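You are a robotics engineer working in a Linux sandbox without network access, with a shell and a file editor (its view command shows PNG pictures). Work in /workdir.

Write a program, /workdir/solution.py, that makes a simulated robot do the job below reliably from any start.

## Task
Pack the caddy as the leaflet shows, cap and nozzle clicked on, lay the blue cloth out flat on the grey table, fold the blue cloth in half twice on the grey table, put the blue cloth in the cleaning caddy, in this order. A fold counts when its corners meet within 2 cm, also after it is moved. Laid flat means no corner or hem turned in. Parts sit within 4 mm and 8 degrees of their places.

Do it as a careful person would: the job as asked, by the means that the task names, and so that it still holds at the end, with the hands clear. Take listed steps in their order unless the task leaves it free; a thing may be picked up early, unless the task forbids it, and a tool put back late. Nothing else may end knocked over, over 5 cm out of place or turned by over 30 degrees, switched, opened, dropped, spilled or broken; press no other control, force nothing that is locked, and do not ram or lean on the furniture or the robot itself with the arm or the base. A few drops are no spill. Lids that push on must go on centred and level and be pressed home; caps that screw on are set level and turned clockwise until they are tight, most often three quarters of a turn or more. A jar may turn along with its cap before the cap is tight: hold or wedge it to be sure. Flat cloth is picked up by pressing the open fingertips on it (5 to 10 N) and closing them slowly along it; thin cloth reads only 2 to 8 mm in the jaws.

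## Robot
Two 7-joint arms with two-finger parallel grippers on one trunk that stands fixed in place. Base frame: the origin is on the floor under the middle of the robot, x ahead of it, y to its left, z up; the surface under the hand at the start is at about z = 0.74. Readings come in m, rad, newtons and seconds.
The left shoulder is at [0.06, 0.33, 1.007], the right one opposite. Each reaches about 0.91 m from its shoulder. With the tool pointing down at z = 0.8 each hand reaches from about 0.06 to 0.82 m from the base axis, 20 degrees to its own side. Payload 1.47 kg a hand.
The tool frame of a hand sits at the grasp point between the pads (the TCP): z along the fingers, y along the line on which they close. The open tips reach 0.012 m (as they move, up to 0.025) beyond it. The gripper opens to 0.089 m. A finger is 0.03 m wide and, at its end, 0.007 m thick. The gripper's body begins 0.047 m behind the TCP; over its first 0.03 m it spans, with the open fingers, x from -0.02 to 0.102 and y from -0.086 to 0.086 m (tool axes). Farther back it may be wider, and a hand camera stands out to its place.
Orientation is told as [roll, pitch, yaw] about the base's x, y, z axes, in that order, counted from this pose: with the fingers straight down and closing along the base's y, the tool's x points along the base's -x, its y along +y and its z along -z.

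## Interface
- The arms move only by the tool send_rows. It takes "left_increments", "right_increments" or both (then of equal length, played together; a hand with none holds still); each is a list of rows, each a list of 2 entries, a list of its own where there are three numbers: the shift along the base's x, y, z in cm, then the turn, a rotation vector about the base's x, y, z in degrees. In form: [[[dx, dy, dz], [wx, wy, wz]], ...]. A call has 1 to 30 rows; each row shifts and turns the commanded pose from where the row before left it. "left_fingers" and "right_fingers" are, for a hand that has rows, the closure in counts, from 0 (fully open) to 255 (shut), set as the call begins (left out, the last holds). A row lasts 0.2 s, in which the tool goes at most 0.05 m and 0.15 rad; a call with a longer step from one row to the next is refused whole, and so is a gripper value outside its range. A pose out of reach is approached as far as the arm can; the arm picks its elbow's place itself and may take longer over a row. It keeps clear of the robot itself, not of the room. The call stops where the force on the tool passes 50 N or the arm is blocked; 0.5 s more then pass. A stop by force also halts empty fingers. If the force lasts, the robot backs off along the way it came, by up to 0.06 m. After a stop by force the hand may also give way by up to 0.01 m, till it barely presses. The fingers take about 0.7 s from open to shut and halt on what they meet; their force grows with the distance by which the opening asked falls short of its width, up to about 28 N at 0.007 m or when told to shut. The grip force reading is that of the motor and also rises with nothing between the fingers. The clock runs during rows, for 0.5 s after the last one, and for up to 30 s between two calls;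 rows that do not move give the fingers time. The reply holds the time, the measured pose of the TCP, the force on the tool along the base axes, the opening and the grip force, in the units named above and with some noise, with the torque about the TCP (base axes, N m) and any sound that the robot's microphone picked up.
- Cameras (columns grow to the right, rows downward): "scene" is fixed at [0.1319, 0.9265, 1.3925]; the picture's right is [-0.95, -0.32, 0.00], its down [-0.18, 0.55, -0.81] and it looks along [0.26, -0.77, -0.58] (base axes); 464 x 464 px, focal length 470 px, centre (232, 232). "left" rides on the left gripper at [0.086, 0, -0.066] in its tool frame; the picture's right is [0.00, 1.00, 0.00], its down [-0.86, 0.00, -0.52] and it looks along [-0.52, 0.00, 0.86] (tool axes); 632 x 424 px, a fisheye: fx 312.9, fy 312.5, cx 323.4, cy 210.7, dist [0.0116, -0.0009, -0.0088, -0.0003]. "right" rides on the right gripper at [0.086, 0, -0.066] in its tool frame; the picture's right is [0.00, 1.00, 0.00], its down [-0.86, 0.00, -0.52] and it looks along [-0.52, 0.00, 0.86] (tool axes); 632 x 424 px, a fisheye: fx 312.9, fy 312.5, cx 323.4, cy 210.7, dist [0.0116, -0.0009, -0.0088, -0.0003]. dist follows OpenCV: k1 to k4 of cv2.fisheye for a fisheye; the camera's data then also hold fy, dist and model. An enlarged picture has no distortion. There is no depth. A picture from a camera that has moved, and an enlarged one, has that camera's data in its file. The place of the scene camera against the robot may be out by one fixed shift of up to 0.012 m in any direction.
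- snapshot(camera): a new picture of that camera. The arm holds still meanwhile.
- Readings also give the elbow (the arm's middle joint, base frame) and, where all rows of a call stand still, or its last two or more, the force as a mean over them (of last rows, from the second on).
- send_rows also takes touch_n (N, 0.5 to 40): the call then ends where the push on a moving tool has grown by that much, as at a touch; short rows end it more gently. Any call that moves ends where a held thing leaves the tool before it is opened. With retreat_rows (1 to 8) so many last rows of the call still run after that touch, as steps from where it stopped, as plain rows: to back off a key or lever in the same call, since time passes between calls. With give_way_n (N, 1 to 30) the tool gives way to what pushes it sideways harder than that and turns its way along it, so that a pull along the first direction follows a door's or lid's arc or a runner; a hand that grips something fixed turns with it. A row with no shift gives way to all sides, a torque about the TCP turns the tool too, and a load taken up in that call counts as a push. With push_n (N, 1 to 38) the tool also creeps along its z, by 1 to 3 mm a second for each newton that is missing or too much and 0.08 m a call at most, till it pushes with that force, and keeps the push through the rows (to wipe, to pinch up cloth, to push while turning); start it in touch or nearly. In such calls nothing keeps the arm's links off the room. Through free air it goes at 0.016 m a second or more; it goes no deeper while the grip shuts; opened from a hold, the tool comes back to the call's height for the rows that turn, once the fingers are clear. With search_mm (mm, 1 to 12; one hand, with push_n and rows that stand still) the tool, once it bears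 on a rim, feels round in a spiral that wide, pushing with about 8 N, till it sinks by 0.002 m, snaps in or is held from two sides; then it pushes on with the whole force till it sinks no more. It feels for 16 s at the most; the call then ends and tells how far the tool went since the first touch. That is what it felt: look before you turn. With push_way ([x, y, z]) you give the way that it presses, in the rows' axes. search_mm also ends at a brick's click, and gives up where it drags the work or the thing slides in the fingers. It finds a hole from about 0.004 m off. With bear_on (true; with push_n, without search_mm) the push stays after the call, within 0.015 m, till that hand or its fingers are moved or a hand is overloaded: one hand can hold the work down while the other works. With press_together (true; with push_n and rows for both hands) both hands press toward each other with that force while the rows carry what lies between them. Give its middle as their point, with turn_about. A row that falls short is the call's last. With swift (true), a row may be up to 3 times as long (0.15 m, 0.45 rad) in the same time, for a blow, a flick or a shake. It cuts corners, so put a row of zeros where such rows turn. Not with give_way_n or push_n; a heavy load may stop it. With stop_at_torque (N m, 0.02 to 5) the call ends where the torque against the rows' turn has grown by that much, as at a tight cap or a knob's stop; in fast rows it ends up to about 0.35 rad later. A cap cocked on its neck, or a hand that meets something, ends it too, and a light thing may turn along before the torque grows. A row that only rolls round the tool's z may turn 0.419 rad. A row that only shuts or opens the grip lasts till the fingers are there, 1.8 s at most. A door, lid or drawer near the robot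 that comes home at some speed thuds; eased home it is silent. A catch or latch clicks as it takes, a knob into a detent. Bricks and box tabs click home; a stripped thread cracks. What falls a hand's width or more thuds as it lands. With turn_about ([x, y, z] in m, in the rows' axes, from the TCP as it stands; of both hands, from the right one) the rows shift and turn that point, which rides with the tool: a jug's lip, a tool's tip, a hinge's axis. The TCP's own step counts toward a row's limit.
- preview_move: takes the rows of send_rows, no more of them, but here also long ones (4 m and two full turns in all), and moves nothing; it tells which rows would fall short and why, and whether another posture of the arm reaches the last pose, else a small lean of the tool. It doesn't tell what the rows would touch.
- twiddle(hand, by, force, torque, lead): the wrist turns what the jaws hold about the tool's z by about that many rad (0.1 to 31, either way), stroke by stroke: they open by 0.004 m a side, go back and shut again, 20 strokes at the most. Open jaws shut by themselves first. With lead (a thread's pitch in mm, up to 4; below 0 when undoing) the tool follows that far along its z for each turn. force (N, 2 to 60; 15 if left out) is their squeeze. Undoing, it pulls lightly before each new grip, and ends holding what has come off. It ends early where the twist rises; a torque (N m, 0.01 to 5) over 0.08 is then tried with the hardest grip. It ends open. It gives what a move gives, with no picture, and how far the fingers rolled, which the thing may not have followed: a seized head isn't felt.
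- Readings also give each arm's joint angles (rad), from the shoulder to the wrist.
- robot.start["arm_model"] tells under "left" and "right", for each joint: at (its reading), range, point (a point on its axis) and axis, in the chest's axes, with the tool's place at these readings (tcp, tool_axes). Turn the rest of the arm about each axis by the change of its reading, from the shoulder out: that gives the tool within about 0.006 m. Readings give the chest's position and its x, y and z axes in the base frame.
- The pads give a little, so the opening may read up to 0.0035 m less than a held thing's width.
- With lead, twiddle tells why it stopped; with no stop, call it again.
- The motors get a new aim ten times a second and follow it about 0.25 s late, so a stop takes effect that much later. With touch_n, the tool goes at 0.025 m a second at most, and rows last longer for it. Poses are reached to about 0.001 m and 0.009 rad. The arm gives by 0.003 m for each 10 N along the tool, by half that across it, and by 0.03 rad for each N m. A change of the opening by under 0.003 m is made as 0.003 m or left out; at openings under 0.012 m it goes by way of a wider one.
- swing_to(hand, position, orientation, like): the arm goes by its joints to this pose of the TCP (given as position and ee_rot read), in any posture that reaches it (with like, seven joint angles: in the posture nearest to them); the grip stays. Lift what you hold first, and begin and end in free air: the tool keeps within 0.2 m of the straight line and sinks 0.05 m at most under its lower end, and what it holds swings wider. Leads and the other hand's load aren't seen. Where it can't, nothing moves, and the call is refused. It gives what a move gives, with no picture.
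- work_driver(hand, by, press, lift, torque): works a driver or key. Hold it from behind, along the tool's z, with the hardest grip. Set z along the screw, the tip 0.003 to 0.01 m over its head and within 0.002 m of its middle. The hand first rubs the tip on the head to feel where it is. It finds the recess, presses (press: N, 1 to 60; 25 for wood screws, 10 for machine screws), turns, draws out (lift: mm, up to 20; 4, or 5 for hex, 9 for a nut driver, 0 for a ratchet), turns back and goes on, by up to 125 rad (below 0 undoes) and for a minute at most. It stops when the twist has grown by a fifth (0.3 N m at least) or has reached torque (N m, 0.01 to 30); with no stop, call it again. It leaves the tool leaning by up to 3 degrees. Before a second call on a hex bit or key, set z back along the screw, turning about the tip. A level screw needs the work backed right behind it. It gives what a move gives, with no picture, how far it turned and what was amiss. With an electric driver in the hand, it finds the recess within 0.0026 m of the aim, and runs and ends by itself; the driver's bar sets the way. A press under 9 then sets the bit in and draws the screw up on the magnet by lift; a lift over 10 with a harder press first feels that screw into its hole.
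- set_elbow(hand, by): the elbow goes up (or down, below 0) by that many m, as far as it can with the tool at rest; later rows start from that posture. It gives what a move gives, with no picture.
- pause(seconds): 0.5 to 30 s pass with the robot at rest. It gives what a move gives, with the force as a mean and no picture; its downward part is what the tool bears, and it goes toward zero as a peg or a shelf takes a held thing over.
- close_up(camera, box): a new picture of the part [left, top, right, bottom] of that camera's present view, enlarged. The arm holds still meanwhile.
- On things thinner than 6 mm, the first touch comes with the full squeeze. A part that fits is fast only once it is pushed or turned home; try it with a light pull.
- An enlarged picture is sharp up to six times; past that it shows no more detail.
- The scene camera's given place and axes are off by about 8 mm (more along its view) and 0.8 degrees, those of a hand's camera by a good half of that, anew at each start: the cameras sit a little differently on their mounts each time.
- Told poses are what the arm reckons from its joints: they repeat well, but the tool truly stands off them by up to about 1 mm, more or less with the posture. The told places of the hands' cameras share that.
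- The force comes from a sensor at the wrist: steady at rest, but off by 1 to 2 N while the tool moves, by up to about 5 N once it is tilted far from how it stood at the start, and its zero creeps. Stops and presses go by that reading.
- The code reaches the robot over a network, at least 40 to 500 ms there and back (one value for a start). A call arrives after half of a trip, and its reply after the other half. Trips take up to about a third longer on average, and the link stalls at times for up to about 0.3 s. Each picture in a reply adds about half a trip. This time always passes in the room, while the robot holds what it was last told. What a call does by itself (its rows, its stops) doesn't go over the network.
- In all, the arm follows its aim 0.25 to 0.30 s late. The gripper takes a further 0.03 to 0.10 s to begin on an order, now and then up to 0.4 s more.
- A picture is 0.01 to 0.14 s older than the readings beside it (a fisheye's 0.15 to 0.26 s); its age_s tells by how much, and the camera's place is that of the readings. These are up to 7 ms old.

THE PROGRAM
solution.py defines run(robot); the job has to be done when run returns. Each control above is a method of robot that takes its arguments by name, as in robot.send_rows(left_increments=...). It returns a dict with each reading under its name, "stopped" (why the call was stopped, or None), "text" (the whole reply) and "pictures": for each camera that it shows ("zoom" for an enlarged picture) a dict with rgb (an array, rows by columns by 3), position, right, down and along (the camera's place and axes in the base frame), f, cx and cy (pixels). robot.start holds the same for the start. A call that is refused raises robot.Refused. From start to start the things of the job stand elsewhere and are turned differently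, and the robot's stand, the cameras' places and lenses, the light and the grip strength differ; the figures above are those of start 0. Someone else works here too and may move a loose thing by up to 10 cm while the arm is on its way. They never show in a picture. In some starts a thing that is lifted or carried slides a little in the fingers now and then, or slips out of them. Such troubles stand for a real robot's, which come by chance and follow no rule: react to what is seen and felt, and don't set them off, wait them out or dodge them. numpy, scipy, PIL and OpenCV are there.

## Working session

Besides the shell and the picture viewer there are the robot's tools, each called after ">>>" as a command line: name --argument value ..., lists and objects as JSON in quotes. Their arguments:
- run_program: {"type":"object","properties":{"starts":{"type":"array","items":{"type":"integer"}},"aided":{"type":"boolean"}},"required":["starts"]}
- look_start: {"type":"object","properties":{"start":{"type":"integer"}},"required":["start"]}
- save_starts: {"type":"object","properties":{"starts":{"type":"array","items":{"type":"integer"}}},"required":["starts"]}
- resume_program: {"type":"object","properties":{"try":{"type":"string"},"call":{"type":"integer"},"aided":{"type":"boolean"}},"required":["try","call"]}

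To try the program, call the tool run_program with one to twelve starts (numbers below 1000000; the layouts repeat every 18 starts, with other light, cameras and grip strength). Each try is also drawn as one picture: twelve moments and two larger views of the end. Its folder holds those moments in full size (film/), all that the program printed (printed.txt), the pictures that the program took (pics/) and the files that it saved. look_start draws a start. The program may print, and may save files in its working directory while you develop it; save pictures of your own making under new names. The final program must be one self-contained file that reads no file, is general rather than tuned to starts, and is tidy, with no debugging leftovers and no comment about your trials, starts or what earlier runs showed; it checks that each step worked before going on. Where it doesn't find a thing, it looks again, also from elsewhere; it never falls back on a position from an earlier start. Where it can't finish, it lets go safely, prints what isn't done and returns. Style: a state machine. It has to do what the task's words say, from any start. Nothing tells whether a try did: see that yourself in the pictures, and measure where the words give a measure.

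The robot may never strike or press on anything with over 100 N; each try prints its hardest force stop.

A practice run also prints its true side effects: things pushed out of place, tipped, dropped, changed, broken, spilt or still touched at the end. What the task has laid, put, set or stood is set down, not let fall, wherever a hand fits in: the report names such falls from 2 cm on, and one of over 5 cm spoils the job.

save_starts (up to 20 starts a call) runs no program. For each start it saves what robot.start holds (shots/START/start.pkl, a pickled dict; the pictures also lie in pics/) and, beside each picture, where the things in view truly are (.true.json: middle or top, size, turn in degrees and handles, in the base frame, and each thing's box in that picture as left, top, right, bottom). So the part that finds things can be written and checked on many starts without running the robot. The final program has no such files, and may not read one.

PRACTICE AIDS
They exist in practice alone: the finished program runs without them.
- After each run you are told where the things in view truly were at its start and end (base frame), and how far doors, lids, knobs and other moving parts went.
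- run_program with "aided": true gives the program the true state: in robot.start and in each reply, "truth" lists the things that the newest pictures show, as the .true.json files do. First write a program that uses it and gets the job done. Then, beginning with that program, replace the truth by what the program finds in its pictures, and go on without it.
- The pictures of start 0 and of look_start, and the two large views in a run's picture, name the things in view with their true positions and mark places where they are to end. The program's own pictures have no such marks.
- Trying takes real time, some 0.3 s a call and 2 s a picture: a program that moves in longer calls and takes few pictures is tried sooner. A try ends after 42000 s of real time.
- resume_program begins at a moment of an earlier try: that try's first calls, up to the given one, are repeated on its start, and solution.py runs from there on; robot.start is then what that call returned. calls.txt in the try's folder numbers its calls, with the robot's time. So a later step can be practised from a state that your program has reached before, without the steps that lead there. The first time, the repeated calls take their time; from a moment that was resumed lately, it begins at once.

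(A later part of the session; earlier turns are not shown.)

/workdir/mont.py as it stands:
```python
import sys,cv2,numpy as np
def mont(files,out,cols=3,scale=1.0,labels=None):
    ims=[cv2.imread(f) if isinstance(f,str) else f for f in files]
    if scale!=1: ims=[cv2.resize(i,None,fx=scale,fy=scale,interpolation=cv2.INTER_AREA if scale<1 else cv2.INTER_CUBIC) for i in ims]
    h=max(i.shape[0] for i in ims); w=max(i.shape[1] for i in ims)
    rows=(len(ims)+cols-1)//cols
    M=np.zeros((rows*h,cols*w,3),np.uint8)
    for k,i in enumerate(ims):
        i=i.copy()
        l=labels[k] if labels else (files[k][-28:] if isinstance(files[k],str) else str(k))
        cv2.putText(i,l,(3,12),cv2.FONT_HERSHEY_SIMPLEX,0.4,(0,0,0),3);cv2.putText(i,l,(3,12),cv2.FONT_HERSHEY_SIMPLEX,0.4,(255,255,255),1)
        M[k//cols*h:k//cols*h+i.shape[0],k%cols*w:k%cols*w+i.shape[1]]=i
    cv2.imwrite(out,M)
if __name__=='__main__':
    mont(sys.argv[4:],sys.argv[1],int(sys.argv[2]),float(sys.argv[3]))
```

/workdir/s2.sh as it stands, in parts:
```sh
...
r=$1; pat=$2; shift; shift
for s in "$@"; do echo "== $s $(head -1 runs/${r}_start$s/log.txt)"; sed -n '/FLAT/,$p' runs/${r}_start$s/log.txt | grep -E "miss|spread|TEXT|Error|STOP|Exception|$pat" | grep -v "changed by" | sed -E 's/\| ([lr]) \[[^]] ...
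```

>>> run_program --starts '[9,27,45,16,34,52,12,30,48,15,33,51]' --aided true

```text
start 9: the program ran to its end; ended at 82 s after 38 calls; force stops 0; side effects: none; picture: runs/016_start9/film.png
truly, at the start (base frame, m): cleaning caddy middle [0.485, -0.422, 0.755], turned 75.0 degrees; screen spray middle [0.331, 0.294, 0.811], turned 116.0 degrees; keyboard brush middle [0.457, 0.334, 0.802], turned -73.0 degrees; air blower middle [0.541, 0.243, 0.766], turned 60.0 degrees; spray cap middle [0.413, 0.25, 0.754], turned -163.0 degrees; blower nozzle middle [0.553, 0.427, 0.754], turned 178.0 degrees; blue cloth middle [0.418, 0.067, 0.762], its own corners [[0.452, 0.169, 0.741], [0.358, 0.083, 0.741], [0.358, -0.044, 0.741], [0.514, 0.126, 0.742]], 25% lying open; grey table top [0.595, -0.035, 0.74], turned 90.0 degrees; cleaning caddy top [0.52, -0.432, 0.745], turned 75.0 degrees; parts board middle [0.457, 0.334, 0.753], turned -73.0 degrees
truly, at the end (base frame, m): cleaning caddy middle [0.485, -0.422, 0.755], turned 75.0 degrees; screen spray middle [0.331, 0.294, 0.811], turned 116.0 degrees; keyboard brush middle [0.457, 0.334, 0.802], turned -73.0 degrees; air blower middle [0.541, 0.243, 0.766], turned 60.0 degrees; spray cap middle [0.413, 0.25, 0.754], turned -163.0 degrees; blower nozzle middle [0.553, 0.427, 0.754], turned 178.0 degrees; blue cloth middle [0.412, 0.094, 0.745], its own corners [[0.514, 0.146, 0.741], [0.361, 0.09, 0.749], [0.522, 0.154, 0.742], [0.511, 0.151, 0.742]], 27% lying open; grey table top [0.595, -0.035, 0.74], turned 90.0 degrees; cleaning caddy top [0.52, -0.432, 0.745], turned 75.0 degrees; parts board middle [0.457, 0.334, 0.753], turned -73.0 degrees
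truly, parts that move: cardboard file first side turns from 90 (shut) to 0 (open) degrees: -0 at the start, -0 to -0 on the way, -0 at the end; cardboard file second side turns from 90 (shut) to 0 (open) degrees: -0 at the start, -0 to -0 on the way, -0 at the end

start 27: the program ran to its end; ended at 147 s after 59 calls; force stops 0; side effects: none; picture: runs/016_start27/film.png
truly, at the start (base frame, m): cleaning caddy middle [0.485, -0.422, 0.755], turned 75.0 degrees; screen spray middle [0.331, 0.294, 0.811], turned 116.0 degrees; keyboard brush middle [0.457, 0.334, 0.802], turned -73.0 degrees; air blower middle [0.541, 0.243, 0.766], turned 60.0 degrees; spray cap middle [0.413, 0.25, 0.754], turned -163.0 degrees; blower nozzle middle [0.553, 0.427, 0.754], turned 178.0 degrees; blue cloth middle [0.418, 0.067, 0.762], its own corners [[0.452, 0.169, 0.741], [0.358, 0.083, 0.741], [0.358, -0.044, 0.741], [0.514, 0.126, 0.742]], 25% lying open; grey table top [0.595, -0.035, 0.74], turned 90.0 degrees; cleaning caddy top [0.52, -0.432, 0.745], turned 75.0 degrees; parts board middle [0.457, 0.334, 0.753], turned -73.0 degrees
truly, at the end (base frame, m): cleaning caddy middle [0.485, -0.422, 0.755], turned 75.0 degrees; screen spray middle [0.331, 0.294, 0.811], turned 116.0 degrees; keyboard brush middle [0.457, 0.334, 0.802], turned -73.0 degrees; air blower middle [0.541, 0.243, 0.766], turned 60.0 degrees; spray cap middle [0.413, 0.25, 0.754], turned -163.0 degrees; blower nozzle middle [0.553, 0.427, 0.754], turned 178.0 degrees; blue cloth middle [0.488, -0.414, 0.762], its own corners [[0.565, -0.453, 0.746], [0.6, -0.401, 0.755], [0.611, -0.424, 0.746], [0.593, -0.426, 0.746]], 24% lying open; grey table top [0.595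, -0.035, 0.74], turned 90.0 degrees; cleaning caddy top [0.52, -0.432, 0.745], turned 75.0 degrees; teal t-shirt middle [0.813, -0.435, 0.776], its own corners (two of the hem, then the upper outer ends) [[0.734, -0.44, 0.745], [0.806, -0.432, 0.745], [0.863, -0.534, 0.745], [0.758, -0.359, 0.745]], the middle of its top edge [0.897, -0.458, 0.749], 20% lying open; returns basket middle [0.81, -0.445, 0.76], turned -90.0 degrees; parts board middle [0.457, 0.334, 0.753], turned -73.0 degrees; green plug middle [0.58, -0.827, 0.746], turned 0.0 degrees; blue plug middle [0.534, -0.837, 0.746], turned 0.0 degrees; blue plug middle [0.482, -0.829, 0.746], turned 0.0 degrees; green plug middle [0.632, -0.835, 0.746], turned 0.0 degrees

start 45: the program ran to its end; ended at 124 s after 59 calls; force stops 0; side effects: none; picture: runs/016_start45/film.png
truly, at the start (base frame, m): cleaning caddy middle [0.485, -0.422, 0.755], turned 75.0 degrees; screen spray middle [0.331, 0.294, 0.811], turned 116.0 degrees; keyboard brush middle [0.457, 0.334, 0.802], turned -73.0 degrees; air blower middle [0.541, 0.243, 0.766], turned 60.0 degrees; spray cap middle [0.413, 0.25, 0.754], turned -163.0 degrees; blower nozzle middle [0.553, 0.427, 0.754], turned 178.0 degrees; blue cloth middle [0.418, 0.067, 0.762], its own corners [[0.452, 0.169, 0.741], [0.358, 0.083, 0.741], [0.358, -0.044, 0.741], [0.514, 0.126, 0.742]], 25% lying open; grey table top [0.595, -0.035, 0.74], turned 90.0 degrees; cleaning caddy top [0.52, -0.432, 0.745], turned 75.0 degrees; parts board middle [0.457, 0.334, 0.753], turned -73.0 degrees
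truly, at the end (base frame, m): cleaning caddy middle [0.485, -0.422, 0.755], turned 75.0 degrees; screen spray middle [0.331, 0.294, 0.811], turned 116.0 degrees; keyboard brush middle [0.457, 0.334, 0.802], turned -73.0 degrees; air blower middle [0.541, 0.243, 0.766], turned 60.0 degrees; spray cap middle [0.413, 0.25, 0.754], turned -163.0 degrees; blower nozzle middle [0.553, 0.427, 0.754], turned 178.0 degrees; blue cloth middle [0.515, -0.363, 0.76], its own corners [[0.603, -0.419, 0.746], [0.624, -0.38, 0.747], [0.528, -0.213, 0.741], [0.489, -0.219, 0.741]], 30% lying open; grey table top [0.595, -0.035, 0.74], turned 90.0 degrees; cleaning caddy top [0.52, -0.432, 0.745], turned 75.0 degrees; parts board middle [0.457, 0.334, 0.753], turned -73.0 degrees; teal t-shirt middle [0.813, -0.435, 0.776], its own corners (two of the hem, then the upper outer ends) [[0.734, -0.44, 0.745], [0.806, -0.432, 0.745], [0.863, -0.534, 0.745], [0.758, -0.359, 0.745]], the middle of its top edge [0.897, -0.458, 0.749], 20% lying open; returns basket middle [0.81, -0.445, 0.76], turned -90.0 degrees; caddy leaflet middle [0.868, -0.049, 0.873], turned -92.0 degrees

start 16: the program ran to its end; ended at 84 s after 38 calls; force stops 0; side effects: none; picture: runs/016_start16/film.png
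truly, at the start (base frame, m): cleaning caddy middle [0.446, -0.447, 0.755], turned 39.0 degrees; screen spray middle [0.449, 0.298, 0.811], turned -95.0 degrees; keyboard brush middle [0.387, 0.304, 0.802], turned -95.0 degrees; air blower middle [0.244, 0.428, 0.766], turned -8.0 degrees; spray cap middle [0.255, 0.278, 0.773], turned 152.0 degrees; blower nozzle middle [0.344, 0.345, 0.764], turned 89.0 degrees; blue cloth middle [0.454, -0.088, 0.761], its own corners [[0.472, 0.016, 0.741], [0.422, -0.083, 0.741], [0.406, -0.22, 0.741], [0.557, -0.029, 0.742]], 27% lying open; grey table top [0.595, -0.085, 0.74], turned 90.0 degrees; cleaning caddy top [0.469, -0.476, 0.745], turned 39.0 degrees; parts board middle [0.387, 0.304, 0.753], turned -95.0 degrees; teal t-shirt middle [0.813, -0.486, 0.776], its own corners (two of the hem, then the upper outer ends) [[0.734, -0.49, 0.745], [0.806, -0.482, 0.745], [0.862, -0.584, 0.745], [0.758, -0.409, 0.745]], the middle of its top edge [0.897, -0.509, 0.749], 20% lying open
truly, at the end (base frame, m): cleaning caddy middle [0.446, -0.447, 0.755], turned 39.0 degrees; screen spray middle [0.449, 0.298, 0.811], turned -95.0 degrees; keyboard brush middle [0.387, 0.304, 0.802], turned -95.0 degrees; air blower middle [0.244, 0.428, 0.766], turned -8.0 degrees; spray cap middle [0.255, 0.278, 0.773], turned 152.0 degrees; blower nozzle middle [0.344, 0.345, 0.764], turned 89.0 degrees; blue cloth middle [0.424, -0.04, 0.745], its own corners [[0.455, 0.143, 0.741], [0.504, -0.19, 0.742], [0.528, -0.185, 0.741], [0.485, 0.0, 0.744]], 42% lying open; grey table top [0.595, -0.085, 0.74], turned 90.0 degrees; cleaning caddy top [0.469, -0.476, 0.745], turned 39.0 degrees; parts board middle [0.387, 0.304, 0.753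], turned -95.0 degrees; caddy leaflet middle [0.842, -0.104, 0.873], turned -94.0 degrees
truly, parts that move: cardboard file low outer wall turns from 90 (shut) to 0 (open) degrees: 0 at the start, 0 to 0 on the way, 0 at the end; cardboard file low wall top turns from 90 (shut) to 0 (open) degrees: -0 at the start, -0 to -0 on the way, -0 at the end

start 34: the program ran to its end; ended at 92 s after 39 calls; force stops 0; side effects: none; picture: runs/016_start34/film.png
truly, at the start (base frame, m): cleaning caddy middle [0.447, -0.447, 0.755], turned 39.0 degrees; screen spray middle [0.449, 0.298, 0.811], turned -95.0 degrees; keyboard brush middle [0.387, 0.304, 0.802], turned -95.0 degrees; air blower middle [0.243, 0.428, 0.766], turned -8.0 degrees; spray cap middle [0.255, 0.278, 0.773], turned 152.0 degrees; blower nozzle middle [0.344, 0.345, 0.764], turned 89.0 degrees; blue cloth middle [0.454, -0.088, 0.761], its own corners [[0.472, 0.016, 0.741], [0.422, -0.083, 0.741], [0.406, -0.22, 0.741], [0.557, -0.029, 0.742]], 27% lying open; grey table top [0.595, -0.085, 0.74], turned 90.0 degrees; cleaning caddy top [0.469, -0.475, 0.745], turned 39.0 degrees; parts board middle [0.387, 0.304, 0.753], turned -95.0 degrees
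truly, at the end (base frame, m): cleaning caddy middle [0.447, -0.447, 0.755], turned 39.0 degrees; screen spray middle [0.449, 0.298, 0.811], turned -95.0 degrees; keyboard brush middle [0.387, 0.304, 0.802], turned -95.0 degrees; air blower middle [0.243, 0.428, 0.766], turned -8.0 degrees; spray cap middle [0.255, 0.278, 0.773], turned 152.0 degrees; blower nozzle middle [0.344, 0.345, 0.764], turned 89.0 degrees; blue cloth middle [0.425, -0.036, 0.745], its own corners [[0.495, 0.05, 0.778], [0.503, -0.181, 0.742], [0.511, -0.183, 0.741], [0.493, 0.008, 0.748]], 38% lying open; grey table top [0.595, -0.085, 0.74], turned 90.0 degrees; cleaning caddy top [0.469, -0.475, 0.745], turned 39.0 degrees; parts board middle [0.387, 0.304, 0.753], turned -95.0 degrees; caddy leaflet middle [0.842, -0.104, 0.873], turned -94.0 degrees

start 52: the program ran to its end; ended at 82 s after 39 calls; force stops 0; side effects: none; picture: runs/016_start52/film.png
truly, at the start (base frame, m): cleaning caddy middle [0.447, -0.447, 0.755], turned 39.0 degrees; screen spray middle [0.449, 0.298, 0.811], turned -95.0 degrees; keyboard brush middle [0.387, 0.304, 0.802], turned -95.0 degrees; air blower middle [0.243, 0.428, 0.766], turned -8.0 degrees; spray cap middle [0.255, 0.278, 0.773], turned 152.0 degrees; blower nozzle middle [0.344, 0.345, 0.764], turned 89.0 degrees; blue cloth middle [0.454, -0.088, 0.761], its own corners [[0.472, 0.016, 0.741], [0.422, -0.083, 0.741], [0.406, -0.22, 0.741], [0.557, -0.029, 0.742]], 27% lying open; grey table top [0.595, -0.085, 0.74], turned 90.0 degrees; cleaning caddy top [0.469, -0.475, 0.745], turned 39.0 degrees; parts board middle [0.387, 0.304, 0.753], turned -95.0 degrees
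truly, at the end (base frame, m): cleaning caddy middle [0.447, -0.447, 0.755], turned 39.0 degrees; screen spray middle [0.449, 0.298, 0.811], turned -95.0 degrees; keyboard brush middle [0.387, 0.304, 0.802], turned -95.0 degrees; air blower middle [0.243, 0.428, 0.766], turned -8.0 degrees; spray cap middle [0.255, 0.278, 0.773], turned 152.0 degrees; blower nozzle middle [0.344, 0.345, 0.764], turned 89.0 degrees; blue cloth middle [0.417, -0.052, 0.744], its own corners [[0.502, 0.004, 0.748], [0.491, -0.203, 0.742], [0.517, -0.199, 0.741], [0.496, -0.027, 0.745]], 40% lying open; grey table top [0.595, -0.085, 0.74], turned 90.0 degrees; cleaning caddy top [0.469, -0.475, 0.745], turned 39.0 degrees; parts board middle [0.387, 0.304, 0.753], turned -95.0 degrees; caddy leaflet middle [0.842, -0.104, 0.873], turned -94.0 degrees
truly, parts that move: cardboard file second side low ear turns from 90 (shut) to 0 (open) degrees: 0 at the start, 0 to 0 on the way, 0 at the end; cardboard file first side low ear turns from 90 (shut) to 0 (open) degrees: 0 at the start, 0 to 0 on the way, 0 at the end; cardboard file low outer wall turns from 90 (shut) to 0 (open) degrees: 0 at the start, 0 to 0 on the way, 0 at the end

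start 12: the program ran to its end; ended at 122 s after 58 calls; force stops 0; side effects: none; picture: runs/016_start12/film.png
truly, at the start (base frame, m): cleaning caddy middle [0.446, -0.427, 0.755], turned 46.0 degrees; screen spray middle [0.567, 0.428, 0.759], turned 169.0 degrees; keyboard brush middle [0.512, 0.303, 0.802], turned -100.0 degrees; air blower middle [0.731, 0.195, 0.766], turned 20.0 degrees; spray cap middle [0.648, 0.318, 0.773], turned -69.0 degrees; blower nozzle middle [0.424, 0.266, 0.746], turned -140.0 degrees; blue cloth middle [0.493, -0.031, 0.763], its own corners [[0.51, 0.071, 0.741], [0.452, -0.034, 0.741], [0.469, -0.177, 0.741], [0.566, 0.043, 0.747]], 26% lying open; grey table top [0.595, -0.085, 0.74], turned 90.0 degrees; cleaning caddy top [0.472, -0.452, 0.745], turned 46.0 degrees; parts board middle [0.512, 0.303, 0.753], turned -100.0 degrees
truly, at the end (base frame, m): cleaning caddy middle [0.446, -0.427, 0.755], turned 46.0 degrees; screen spray middle [0.567, 0.428, 0.759], turned 169.0 degrees; keyboard brush middle [0.512, 0.303, 0.802], turned -100.0 degrees; air blower middle [0.731, 0.195, 0.766], turned 20.0 degrees; spray cap middle [0.648, 0.318, 0.773], turned -69.0 degrees; blower nozzle middle [0.424, 0.266, 0.746], turned -140.0 degrees; blue cloth middle [0.409, 0.108, 0.746], its own corners [[0.505, 0.162, 0.741], [0.491, 0.125, 0.748], [0.508, 0.169, 0.757], [0.517, 0.162, 0.744]], 26% lying open; grey table top [0.595, -0.085, 0.74], turned 90.0 degrees; cleaning caddy top [0.472, -0.452, 0.745], turned 46.0 degrees; parts board middle [0.512, 0.303, 0.753], turned -100.0 degrees; caddy leaflet middle [0.843, -0.08, 0.873], turned -97.0 degrees
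truly, parts that move: cardboard file low outer wall turns from 90 (shut) to 0 (open) degrees: 0 at the start, 0 to 0 on the way, 0 at the end; cardboard file low wall top turns from 90 (shut) to 0 (open) degrees: -0 at the start, -0 to -0 on the way, -0 at the end

start 30: the program ran to its end; ended at 104 s after 39 calls; force stops 0; side effects: none; picture: runs/016_start30/film.png
truly, at the start (base frame, m): cleaning caddy middle [0.446, -0.427, 0.755], turned 46.0 degrees; screen spray middle [0.567, 0.428, 0.759], turned 169.0 degrees; keyboard brush middle [0.512, 0.303, 0.802], turned -100.0 degrees; air blower middle [0.731, 0.195, 0.766], turned 20.0 degrees; spray cap middle [0.648, 0.318, 0.773], turned -69.0 degrees; blower nozzle middle [0.424, 0.266, 0.746], turned -140.0 degrees; blue cloth middle [0.493, -0.031, 0.763], its own corners [[0.51, 0.071, 0.741], [0.452, -0.034, 0.741], [0.469, -0.177, 0.741], [0.566, 0.043, 0.747]], 26% lying open; grey table top [0.595, -0.085, 0.74], turned 90.0 degrees; cleaning caddy top [0.472, -0.452, 0.745], turned 46.0 degrees; teal t-shirt middle [0.813, -0.485, 0.776], its own corners (two of the hem, then the upper outer ends) [[0.734, -0.49, 0.745], [0.806, -0.482, 0.745], [0.863, -0.584, 0.745], [0.758, -0.409, 0.745]], the middle of its top edge [0.897, -0.508, 0.749], 20% lying open; caddy leaflet middle [0.843, -0.08, 0.873], turned -97.0 degrees; returns basket middle [0.81, -0.495, 0.76], turned -90.0 degrees; parts board middle [0.512, 0.303, 0.753], turned -100.0 degrees
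truly, at the end (base frame, m): cleaning caddy middle [0.446, -0.427, 0.755], turned 46.0 degrees; screen spray middle [0.567, 0.428, 0.759], turned 169.0 degrees; keyboard brush middle [0.512, 0.303, 0.802], turned -100.0 degrees; air blower middle [0.731, 0.195, 0.766], turned 20.0 degrees; spray cap middle [0.648, 0.318, 0.773], turned -69.0 degrees; blower nozzle middle [0.424, 0.266, 0.746], turned -140.0 degrees; blue cloth middle [0.424, 0.124, 0.746], its own corners [[0.507, 0.183, 0.741], [0.493, 0.189, 0.755], [0.513, 0.205, 0.75], [0.511, 0.188, 0.745]], 25% lying open; grey table top [0.595, -0.085, 0.74], turned 90.0 degrees; cleaning caddy top [0.472, -0.452, 0.745], turned 46.0 degrees; parts board middle [0.512, 0.303, 0.753], turned -100.0 degrees
^^^^^^^^
  File "solution.py", line 404, in carry2
    if score>0: score=min(score,.3)-.05*abs(arm.posture(at_height(P,.9),R0)[6]-arm.posture(at_height(tray,.9),R1)[6])+1
                                            ~~~~~~~~~~~~~~~~~~~~~~~~~~~~~~~^^^
TypeError: 'NoneType' object is not subscriptable

start 48: the program ran to its end; ended at 99 s after 39 calls; force stops 0; side effects: none; picture: runs/016_start48/film.png
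truly, at the start (base frame, m): cleaning caddy middle [0.446, -0.427, 0.755], turned 46.0 degrees; screen spray middle [0.567, 0.428, 0.759], turned 169.0 degrees; keyboard brush middle [0.512, 0.303, 0.802], turned -100.0 degrees; air blower middle [0.731, 0.195, 0.766], turned 20.0 degrees; spray cap middle [0.648, 0.318, 0.773], turned -69.0 degrees; blower nozzle middle [0.424, 0.266, 0.746], turned -140.0 degrees; blue cloth middle [0.493, -0.031, 0.763], its own corners [[0.51, 0.071, 0.741], [0.452, -0.034, 0.741], [0.469, -0.177, 0.741], [0.566, 0.043, 0.747]], 26% lying open; grey table top [0.595, -0.085, 0.74], turned 90.0 degrees; cleaning caddy top [0.472, -0.452, 0.745], turned 46.0 degrees; parts board middle [0.512, 0.303, 0.753], turned -100.0 degrees
truly, at the end (base frame, m): cleaning caddy middle [0.446, -0.427, 0.755], turned 46.0 degrees; screen spray middle [0.567, 0.428, 0.759], turned 169.0 degrees; keyboard brush middle [0.514, 0.32, 0.802], turned -105.0 degrees; air blower middle [0.731, 0.195, 0.766], turned 20.0 degrees; spray cap middle [0.651, 0.321, 0.773], turned -75.0 degrees; blower nozzle middle [0.4, 0.302, 0.749], turned -117.0 degrees; blue cloth middle [0.345, 0.236, 0.751], its own corners [[0.427, 0.302, 0.741], [0.349, 0.232, 0.745], [0.405, 0.213, 0.761], [0.383, 0.295, 0.754]], 22% lying open; grey table top [0.595, -0.085, 0.74], turned 90.0 degrees; cleaning caddy top [0.472, -0.452, 0.745], turned 46.0 degrees; parts board middle [0.514, 0.32, 0.753], turned -105.0 degrees

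start 15: the program ran to its end; ended at 82 s after 38 calls; force stops 0; side effects: none; picture: runs/016_start15/film.png
truly, at the start (base frame, m): cleaning caddy middle [0.44, -0.427, 0.755], turned -82.0 degrees; screen spray middle [0.369, 0.281, 0.811], turned -76.0 degrees; keyboard brush middle [0.488, 0.251, 0.802], turned -96.0 degrees; air blower middle [0.643, 0.229, 0.805], turned 50.0 degrees; spray cap middle [0.438, 0.325, 0.754], turned 174.0 degrees; blower nozzle middle [0.42, 0.223, 0.764], turned -133.0 degrees; blue cloth middle [0.462, 0.008, 0.76], its own corners [[0.506, 0.095, 0.741], [0.416, 0.042, 0.741], [0.382, -0.106, 0.741], [0.585, 0.013, 0.744]], 27% lying open; grey table top [0.595, -0.085, 0.74], turned 90.0 degrees; cleaning caddy top [0.404, -0.432, 0.745], turned -82.0 degrees; parts board middle [0.488, 0.251, 0.753], turned -96.0 degrees
truly, at the end (base frame, m): cleaning caddy middle [0.44, -0.427, 0.755], turned -82.0 degrees; screen spray middle [0.369, 0.281, 0.811], turned -76.0 degrees; keyboard brush middle [0.488, 0.251, 0.802], turned -96.0 degrees; air blower middle [0.643, 0.229, 0.805], turned 50.0 degrees; spray cap middle [0.438, 0.325, 0.754], turned 174.0 degrees; blower nozzle middle [0.42, 0.223, 0.764], turned -133.0 degrees; blue cloth middle [0.4, -0.06, 0.745], its own corners [[0.482, -0.031, 0.75], [0.474, -0.202, 0.741], [0.468, -0.2, 0.743], [0.468, -0.053, 0.76]], 35% lying open; grey table top [0.595, -0.085, 0.74], turned 90.0 degrees; cleaning caddy top [0.404, -0.432, 0.745], turned -82.0 degrees; parts board middle [0.488, 0.251, 0.753], turned -96.0 degrees
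truly, parts that move: cardboard file first side turns from 90 (shut) to 0 (open) degrees: -0 at the start, -0 to -0 on the way, -0 at the end; cardboard file second side turns from 90 (shut) to 0 (open) degrees: -0 at the start, -0 to -0 on the way, -0 at the end; cardboard file first side low ear turns from 90 (shut) to 0 (open) degrees: 0 at the start, 0 to 0 on the way, 0 at the end

start 33: the program ran to its end; ended at 92 s after 39 calls; force stops 0; side effects: none; picture: runs/016_start33/film.png
truly, at the start (base frame, m): cleaning caddy middle [0.44, -0.427, 0.755], turned -82.0 degrees; screen spray middle [0.369, 0.281, 0.811], turned -76.0 degrees; keyboard brush middle [0.488, 0.251, 0.802], turned -96.0 degrees; air blower middle [0.643, 0.229, 0.805], turned 50.0 degrees; spray cap middle [0.438, 0.325, 0.754], turned 174.0 degrees; blower nozzle middle [0.42, 0.223, 0.764], turned -133.0 degrees; blue cloth middle [0.462, 0.008, 0.76], its own corners [[0.506, 0.095, 0.741], [0.416, 0.042, 0.741], [0.382, -0.106, 0.741], [0.585, 0.013, 0.744]], 27% lying open; grey table top [0.595, -0.085, 0.74], turned 90.0 degrees; cleaning caddy top [0.404, -0.432, 0.745], turned -82.0 degrees; parts board middle [0.488, 0.251, 0.753], turned -96.0 degrees
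truly, at the end (base frame, m): cleaning caddy middle [0.44, -0.427, 0.755], turned -82.0 degrees; screen spray middle [0.369, 0.281, 0.811], turned -76.0 degrees; keyboard brush middle [0.488, 0.251, 0.802], turned -96.0 degrees; air blower middle [0.643, 0.229, 0.805], turned 50.0 degrees; spray cap middle [0.438, 0.325, 0.754], turned 174.0 degrees; blower nozzle middle [0.42, 0.223, 0.764], turned -133.0 degrees; blue cloth middle [0.411, -0.045, 0.743], its own corners [[0.497, 0.049, 0.766], [0.49, -0.202, 0.741], [0.495, -0.21, 0.742], [0.485, 0.013, 0.749]], 42% lying open; grey table top [0.595, -0.085, 0.74], turned 90.0 degrees; cleaning caddy top [0.404, -0.432, 0.745], turned -82.0 degrees; parts board middle [0.488, 0.251, 0.753], turned -96.0 degrees

start 51: the program ran to its end; ended at 82 s after 39 calls; force stops 0; side effects: none; picture: runs/016_start51/film.png
truly, at the start (base frame, m): cleaning caddy middle [0.44, -0.427, 0.755], turned -82.0 degrees; screen spray middle [0.369, 0.281, 0.811], turned -76.0 degrees; keyboard brush middle [0.488, 0.251, 0.802], turned -96.0 degrees; air blower middle [0.643, 0.229, 0.805], turned 50.0 degrees; spray cap middle [0.438, 0.325, 0.754], turned 174.0 degrees; blower nozzle middle [0.42, 0.223, 0.764], turned -133.0 degrees; blue cloth middle [0.462, 0.008, 0.76], its own corners [[0.506, 0.095, 0.741], [0.416, 0.042, 0.741], [0.382, -0.106, 0.741], [0.585, 0.013, 0.744]], 27% lying open; grey table top [0.595, -0.085, 0.74], turned 90.0 degrees; cleaning caddy top [0.404, -0.432, 0.745], turned -82.0 degrees; parts board middle [0.488, 0.251, 0.753], turned -96.0 degrees
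truly, at the end (base frame, m): cleaning caddy middle [0.44, -0.427, 0.755], turned -82.0 degrees; screen spray middle [0.369, 0.281, 0.811], turned -76.0 degrees; keyboard brush middle [0.488, 0.251, 0.802], turned -96.0 degrees; air blower middle [0.643, 0.229, 0.805], turned 50.0 degrees; spray cap middle [0.438, 0.325, 0.754], turned 174.0 degrees; blower nozzle middle [0.42, 0.223, 0.764], turned -133.0 degrees; blue cloth middle [0.41, -0.051, 0.744], its own corners [[0.49, -0.001, 0.758], [0.481, -0.205, 0.741], [0.487, -0.208, 0.748], [0.468, -0.026, 0.755]], 40% lying open; grey table top [0.595, -0.085, 0.74], turned 90.0 degrees; cleaning caddy top [0.404, -0.432, 0.745], turned -82.0 degrees; parts board middle [0.488, 0.251, 0.753], turned -96.0 degrees
truly, parts that move: cardboard file first side turns from 90 (shut) to 0 (open) degrees: -0 at the start, -0 to -0 on the way, -0 at the end; cardboard file second side turns from 90 (shut) to 0 (open) degrees: -0 at the start, -0 to -0 on the way, -0 at the end
```

```bash
cd /workdir; for s in 9 27 45 16 34 52 12 30 48 15 33 51; do echo "== $s $(head -1 runs/016_start$s/log.txt)"; sed -n '/FLAT/,$p' runs/016_start$s/log.txt | grep -E "miss|REP (FOLD2|PATTED|END|up)|TEXT|Error|STOP|Exception|centre" | grep -v "changed by" | sed -E 's/, / /g; s/\] \[/|/g; s/ +/ /g; s/REP //; s/at \[[^]]*\]//' | cut -c1-140; done
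```

```text
== 9 layout 9 ('left', 0.05, 0.014, 'diag', 0.06)
miss1 [-5 5 1|22 -3 0]
FOLD2 xy 173 3d 173 [[37 11 0|-116 -46 8|45 18 1|34 16 1]]  open 0.27 top 0.77
PATTED xy 173 3d 173 [[37 11 0|-116 -45 8|45 19 1|34 16 1]]  open 0.27 top 0.769
== 27 layout 9 ('left', 0.065, 0.014, 'side', 0.06)
miss1 [-4 5 1|24 5 0]
FOLD2 xy 30 3d 36 [[1 -6 0|-15 5 19|15 1 0|-2 1 1]]  open 0.26 top 0.776
PATTED xy 29 3d 33 [[0 -6 0|-13 7 15|15 0 0|-2 0 1]]  open 0.27 top 0.769
up xy 119 3d 263 [[87 13 0|-30 7 236|-29 -6 214|-29 -14 215]]  open 0.13 top 0.991
END xy 63 3d 64 [[-28 -27 1|8 25 9|18 3 0|0 0 0]]  open 0.24 top 0.797
centre [-33 18 17]
ENDPAT xy 63 3d 63 [[-27 -27 0|8 25 9|19 2 0|1 0 0]]  open 0.24 top 0.798
== 45 layout 9 ('left', 0.08, 0.014, 'loop', 0.05)
miss1 [-3 3 2|20 0 0]
FOLD2 xy 42 3d 50 [[6 10 0|-21 -20 29|11 -2 12|5 13 3]]  open 0.24 top 0.778
PATTED xy 31 3d 35 [[5 6 0|-18 -13 18|9 -3 11|4 9 2]]  open 0.24 top 0.779
 #46 send_rows STOP stopped in row 1 (right hand): the held thing left the tool; the commanded pose is now the measured one
up xy 61 3d 75 [[24 -22 35|18 29 52|-10 -12 0|-31 5 0]]  open 0.12 top 0.954
END xy 233 3d 233 [[47 -111 5|67 -72 7|-39 95 0|-74 88 0]]  open 0.31 top 0.794
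centre [-8 69 15]
ENDPAT xy 230 3d 230 [[42 -111 5|63 -72 6|-33 95 0|-72 89 0]]  open 0.3 top 0.789
== 16 layout 16 ('right', 0.05, 0.018, 'side', 0.05)
miss1 [-10 3 2|24 5 -1]
 #26 send_rows TEXT left hand out of reach approached as far as the arm can: row 2 (row 2: the arm would meet the other arm; short by 0.014 
 #27 send_rows TEXT left hand out of reach approached as far as the arm can: row 3 (row 3: the arm would meet the other arm; short by 0.013 
 #30 send_rows TEXT left hand out of reach approached as far as the arm can: row 1 (row 1: the arm would meet the other arm; short by 0.035 
FOLD2 xy 336 3d 336 [[-37 200 0|9 -133 1|34 -128 0|-6 60 3]]  open 0.42 top 0.779
 #31 send_rows TEXT left hand out of reach approached as far as the arm can: row 2 (row 2: the arm would meet the other arm; short by 0.02 m
PATTED xy 337 3d 337 [[-38 201 0|11 -132 1|35 -127 0|-8 58 3]]  open 0.42 top 0.778
== 34 layout 16 ('right', 0.065, 0.018, 'loop', 0.06)
miss1 [-6 10 2| 8 -1 -1]
 #27 send_rows TEXT left hand out of reach approached as far as the arm can: row 2 (row 2: the arm would meet the other arm; short by 0.011 
 #28 send_rows TEXT left hand out of reach approached as far as the arm can: row 2 (row 2: the arm would meet the other arm; short by 0.011 
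FOLD2 xy 232 3d 235 [[-8 126 38|5 -104 1|13 -105 0|-10 84 8]]  open 0.38 top 0.779
 #32 send_rows TEXT left hand out of reach approached as far as the arm can: row 1 (row 1: the arm would meet the other arm; short by 0.011 
PATTED xy 234 3d 236 [[-5 126 37|3 -104 1|11 -106 0|-7 84 7]]  open 0.38 top 0.778
== 52 layout 16 ('right', 0.08, 0.018, 'diag', 0.075)
miss1 [-5 5 2|26 5 -2]
 #20 send_rows TEXT the left wrist leant on something up to 5 N
 #27 send_rows TEXT left hand out of reach approached as far as the arm can: row 2 (row 2: the arm would meet the other arm; short by 0.014 
 #28 send_rows TEXT left hand out of reach approached as far as the arm can: row 3 (row 3: the arm would meet the other arm; short by 0.012 
FOLD2 xy 205 3d 205 [[0 109 6|-11 -96 2|15 -91 0|-6 79 5]]  open 0.4 top 0.769
 #32 send_rows TEXT left hand out of reach approached as far as the arm can: row 1 (row 1: the arm would meet the other arm; short by 0.012 
PATTED xy 207 3d 207 [[0 110 7|-11 -97 1|15 -93 0|-6 79 4]]  open 0.4 top 0.769
== 12 layout 12 ('left', 0.05, 0.011, 'loop', 0.04)
miss1 [9 1 3| 6 -2 1]
FOLD2 xy 46 3d 48 [[0 8 0|-15 -29 8|2 14 21|11 7 2]]  open 0.26 top 0.776
PATTED xy 46 3d 48 [[1 8 0|-14 -29 7|2 14 20|12 7 4]]  open 0.26 top 0.776
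up xy 45 3d 47 [[0 9 0|-14 -29 7|2 13 20|12 8 4]]  open 0.26 top 0.776
END xy 45 3d 47 [[0 9 0|-14 -29 7|2 13 20|12 8 4]]  open 0.26 top 0.776
centre [-63 559 2]
ENDPAT xy 47 3d 48 [[0 7 0|-14 -30 7|3 14 16|12 7 3]]  open 0.26 top 0.776
== 30 layout 12 ('left', 0.065, 0.011, 'diag', 0.05)
miss1 [2 2 5|-1 -2 1]
FOLD2 xy 27 3d 28 [[-1 -5 0|-10 -8 25|7 13 17|3 0 4]]  open 0.25 top 0.775
PATTED xy 26 3d 26 [[1 -8 0|-13 -2 14|7 14 9|5 -3 4]]  open 0.25 top 0.768
TypeError: 'NoneType' object is not subscriptable
== 48 layout 12 ('left', 0.08, 0.011, 'side', 0.075)
miss1 [-39 -50 1|-8 3 2]
FOLD2 xy 73 3d 77 [[24 25 0|-14 -37 24|12 -7 62|-20 19 13]]  open 0.19 top 0.824
PATTED xy 97 3d 99 [[31 37 0|-22 -44 19|6 -24 59|-13 30 13]]  open 0.21 top 0.814
== 15 layout 15 ('right', 0.05, 0.014, 'diag', 0.075)
miss1 [-3 -9 2|-7 2 2]
 #26 send_rows TEXT left hand out of reach approached as far as the arm can: row 5 (row 5: the arm would meet the other arm; short by 0.013 
 #27 send_rows TEXT left hand out of reach approached as far as the arm can: row 3 (row 3: the arm would meet the other arm; short by 0.011 
FOLD2 xy 177 3d 177 [[7 92 12|2 -85 0|-5 -83 2|-4 75 20]]  open 0.35 top 0.792
 #31 send_rows TEXT left hand out of reach approached as far as the arm can: row 1 (row 1: the arm would meet the other arm; short by 0.025 
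PATTED xy 171 3d 171 [[9 90 9|1 -81 0|-5 -79 2|-5 69 19]]  open 0.35 top 0.78
== 33 layout 15 ('right', 0.065, 0.014, 'diag', 0.06)
miss1 [-5 -8 2| 6 -7 1]
 #27 send_rows TEXT left hand out of reach approached as far as the arm can: row 2 (row 2: the arm would meet the other arm; short by 0.013 
 #28 send_rows TEXT left hand out of reach approached as far as the arm can: row 2 (row 2: the arm would meet the other arm; short by 0.01 m
FOLD2 xy 256 3d 257 [[6 135 25|-2 -113 0|4 -121 1|-7 100 13]]  open 0.42 top 0.766
 #32 send_rows TEXT left hand out of reach approached as far as the arm can: row 1 (row 1: the arm would meet the other arm; short by 0.014 
PATTED xy 259 3d 260 [[5 136 25|-2 -115 0|3 -122 1|-7 100 8]]  open 0.42 top 0.766
== 51 layout 15 ('right', 0.08, 0.014, 'loop', 0.05)
miss1 [-7 -6 2| 6 -3 7]
 #27 send_rows TEXT left hand out of reach approached as far as the arm can: row 2 (row 2: the arm would meet the other arm; short by 0.014 
 #28 send_rows TEXT left hand out of reach approached as far as the arm can: row 3 (row 3: the arm would meet the other arm; short by 0.012 
FOLD2 xy 206 3d 206 [[9 109 17|-1 -94 0|5 -97 8|-14 83 14]]  open 0.39 top 0.761
 #32 send_rows TEXT left hand out of reach approached as far as the arm can: row 1 (row 1: the arm would meet the other arm; short by 0.014 
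PATTED xy 207 3d 207 [[9 109 17|-1 -95 0|6 -98 7|-13 84 14]]  open 0.4 top 0.761
```

```bash
cd /workdir; for s in 27 30 12; do echo "== $s"; sed -n '/FLAT/,/PATTED/p' runs/016_start$s/log.txt | grep -v -E "step|pressed \|" | sed -E 's/ F\[[^]]*\]//g; s/real=[0-9]+ //; s/([^0-9])0\./\1./g; s/, / /g; s/\] \[/|/g; s/ +/ /g' | cut -c1-150; done
```

```text
== 27
 FLAT [[.283 .153 .741|.29 -.189 .741|.637 -.21 .741|.638 .145 .742]] open .98 top .748
sides [.342 .348 .355 .355]
#14 t=41.9 shut | l [.6239 .1251 .7661] gap .0023 gf 28 | r [.6232 -.1919 .7666] gap .0023 gf 28
 pinched [[.304 .155 .741|.308 -.188 .741|.623 -.208 .742|.624 .143 .741]] open .94 top .759
 hang [[.501 .156 .773|.481 -.184 .777|.498 -.205 1.095|.499 .148 1.096]] open .09 top 1.113
#16 t=49.5 over | l [.3789 .1305 .845] gap .0023 gf 28 | r [.378 -.1892 .8445] gap .0023 gf 28
 over [[.483 .159 .741|.487 -.186 .741|.377 -.206 .82|.379 .148 .82]] open .54 top .838
 held [[.489 .161 .741|.486 -.186 .741|.447 -.189 .786|.445 .162 .785]] open .49 top .803
 FOLD1 [[.489 .161 .741|.486 -.186 .741|.51 -.181 .741|.485 .166 .742]] open .5 top .76
miss1 [-4 5 1|24 5 0]
#26 t=72.4 shut | l [.4707 -.1378 .767] gap .0059 gf 17 | r [.3456 -.1384 .7664] gap .0040 gf 28
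 pinched [[.482 .164 .741|.486 -.138 .741|.508 -.151 .754|.477 .169 .742]] open .44 top .767
depth 47
#27 t=76.5 over | l [.4625 .0669 .8323] gap .0049 gf 27 | r [.3366 .0629 .8337] gap .0036 gf 28
 over [[.482 .164 .741|.478 .068 .806|.505 .063 .818|.477 .169 .742]] open .27 top .833
#28 t=78.2 down | l [.4561 .1181 .7812] gap .0052 gf 27 | r [.3306 .119 .7789] gap .0036 gf 28
joints [-.267 .387 .775 2.265 -.524 .695 .929| .951 .431 .068 2.08 .024 .578 -2.187]
REP held xy 58 3d 63 [[0 22 0|-11 -21 15|15 -28 26|-3 27 2]] at [483 140 741] open .25 top .779
REP opened xy 56 3d 61 [[0 23 0|-10 -27 7|14 -25 25|-4 28 2]] at [484 139 741] open .25 top .777
REP wiped xy 37 3d 43 [[3 -6 0|-20 4 23|17 1 1|0 0 1]] at [484 182 741] open .26 top .767
REP FOLD2 xy 30 3d 36 [[1 -6 0|-15 5 19|15 1 0|-2 1 1]] at [486 182 741] open .26 top .776
REP pressed xy 31 3d 32 [[0 -7 0|-14 10 4|15 -2 1|-2 -1 0]] at [490 181 741] open .26 top .776
REP PATTED xy 29 3d 33 [[0 -6 0|-13 7 15|15 0 0|-2 0 1]] at [489 181 741] open .27 top .769
== 30
 FLAT [[.303 .189 .741|.293 -.157 .741|.637 -.184 .741|.643 .151 .741]] open .96 top .759
sides [.346 .345 .335 .342]
#14 t=40.4 shut | l [.6294 .132 .767] gap .0023 gf 28 | r [.6237 -.1643 .7658] gap .0023 gf 28
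 pinched [[.326 .191 .741|.314 -.157 .741|.624 -.183 .742|.63 .154 .742]] open .93 top .758
 hang [[.504 .163 .771|.485 -.181 .778|.499 -.188 1.094|.499 .153 1.094]] open .11 top 1.111
#16 t=49.5 over | l [.3783 .1299 .8461] gap .0023 gf 28 | r [.3784 -.1695 .8457] gap .0023 gf 28
 over [[.503 .162 .741|.526 -.177 .743|.379 -.188 .821|.379 .152 .822]] open .55 top .838
 held [[.503 .162 .741|.526 -.177 .743|.485 -.177 .786|.465 .159 .786]] open .46 top .802
 FOLD1 [[.503 .162 .741|.528 -.177 .741|.527 -.179 .742|.505 .164 .746]] open .47 top .758
miss1 [2 2 5|-1 -2 1]
#26 t=73.6 shut | l [.5082 -.1318 .7676] gap .0076 gf 7 | r [.3837 -.1368 .7664] gap .0173 gf 27
 pinched [[.504 .162 .741|.521 -.132 .745|.525 -.132 .757|.506 .163 .746]] open .42 top .774
depth 47
#27 t=77.7 over | l [.4928 .0673 .8318] gap .0040 gf 28 | r [.3682 .0593 .8325] gap .0173 gf 26
 over [[.505 .165 .741|.506 .069 .809|.51 .068 .821|.507 .167 .746]] open .25 top .839
#28 t=79.4 down | l [.4958 .118 .781] gap .0043 gf 28 | r [.3697 .1129 .7771] gap .0167 gf 27
joints [-.215 .475 .707 2.129 -.553 .747 .939| .731 .489 .227 2.004 -.11 .613 -2.189]
REP held xy 52 3d 58 [[-2 22 0|0 -24 17|4 -25 30|-1 27 5]] at [509 143 741] open .23 top .789
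REP opened xy 60 3d 61 [[-4 25 0|1 -26 17|4 -30 15|-1 30 3]] at [510 138 741] open .23 top .772
REP wiped xy 13 3d 27 [[-2 -3 0|-7 -1 20|6 1 25|1 2 4]] at [508 188 741] open .23 top .769
REP FOLD2 xy 27 3d 28 [[-1 -5 0|-10 -8 25|7 13 17|3 0 4]] at [507 192 741] open .25 top .775
REP pressed xy 24 3d 28 [[3 -7 0|-16 -1 3|6 9 18|7 -2 2]] at [505 188 740] open .24 top .767
REP PATTED xy 26 3d 26 [[1 -8 0|-13 -2 14|7 14 9|5 -3 4]] at [506 191 741] open .25 top .768
== 12
 FLAT [[.302 .187 .741|.295 -.158 .741|.639 -.185 .741|.644 .162 .743]] open .97 top .753
sides [.345 .345 .347 .343]
#14 t=32.1 shut | l [.6305 .1429 .7665] gap .0024 gf 28 | r [.6259 -.166 .7654] gap .0024 gf 27
 pinched [[.317 .182 .741|.313 -.165 .741|.626 -.184 .741|.631 .161 .743]] open .94 top .759
 hang [[.534 .162 .775|.507 -.178 .778|.499 -.194 1.095|.497 .154 1.095]] open .14 top 1.112
#16 t=38.9 over | l [.3781 .136 .8446] gap .0024 gf 28 | r [.3785 -.1761 .845] gap .0024 gf 28
 over [[.495 .158 .741|.512 -.185 .747|.379 -.195 .82|.378 .154 .821]] open .56 top .838
 held [[.495 .158 .741|.512 -.184 .747|.472 -.187 .786|.455 .156 .787]] open .47 top .804
 FOLD1 [[.495 .157 .741|.514 -.185 .741|.52 -.187 .742|.504 .158 .744]] open .47 top .758
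miss1 [9 1 3| 6 -2 1]
#25 t=61.2 shut | l [.4982 -.1522 .7671] gap .0077 gf 5 | r [.3719 -.1588 .7657] gap .0079 gf 11
 pinched [[.495 .158 .741|.512 -.154 .741|.515 -.153 .743|.505 .159 .744]] open .44 top .763
depth 35
#26 t=65.7 over | l [.4859 .0672 .8392] gap .0024 gf 27 | r [.3608 .0591 .8419] gap .0079 gf 11
 over [[.496 .157 .741|.495 .071 .801|.501 .069 .814|.506 .158 .744]] open .25 top .836
#27 t=67.5 down | l [.4856 .1221 .7774] gap .0029 gf 28 | r [.3588 .1152 .777] gap .0079 gf 11
joints [-.206 .449 .688 2.171 -.52 .719 .899| .764 .473 .209 2.032 -.093 .592 -2.173]
REP held xy 47 3d 48 [[-1 19 0|-6 -24 9|-2 -17 11|9 21 6]] at [502 141 741] open .24 top .775
REP opened xy 47 3d 48 [[-2 19 0|-6 -24 6|0 -17 18|9 21 3]] at [502 138 741] open .24 top .774
REP wiped xy 49 3d 49 [[0 7 0|-15 -29 7|4 16 11|11 6 3]] at [504 156 741] open .25 top .781
REP FOLD2 xy 46 3d 48 [[0 8 0|-15 -29 8|2 14 21|11 7 2]] at [504 155 741] open .26 top .776
REP pressed xy 44 3d 46 [[1 8 0|-15 -28 3|2 12 19|11 7 8]] at [506 154 741] open .25 top .777
REP PATTED xy 46 3d 48 [[1 8 0|-14 -29 7|2 14 20|12 7 4]] at [504 155 741] open .26 top .776
```

```bash
cd /workdir; F=""; for s in 9 27 45 12 30 48; do F="$F $(ls runs/016_start$s/pics/*zoom.png | head -1)"; done; python3 mont.py v/m1.png 3 0.7 $F
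```

```text
(no output)
```

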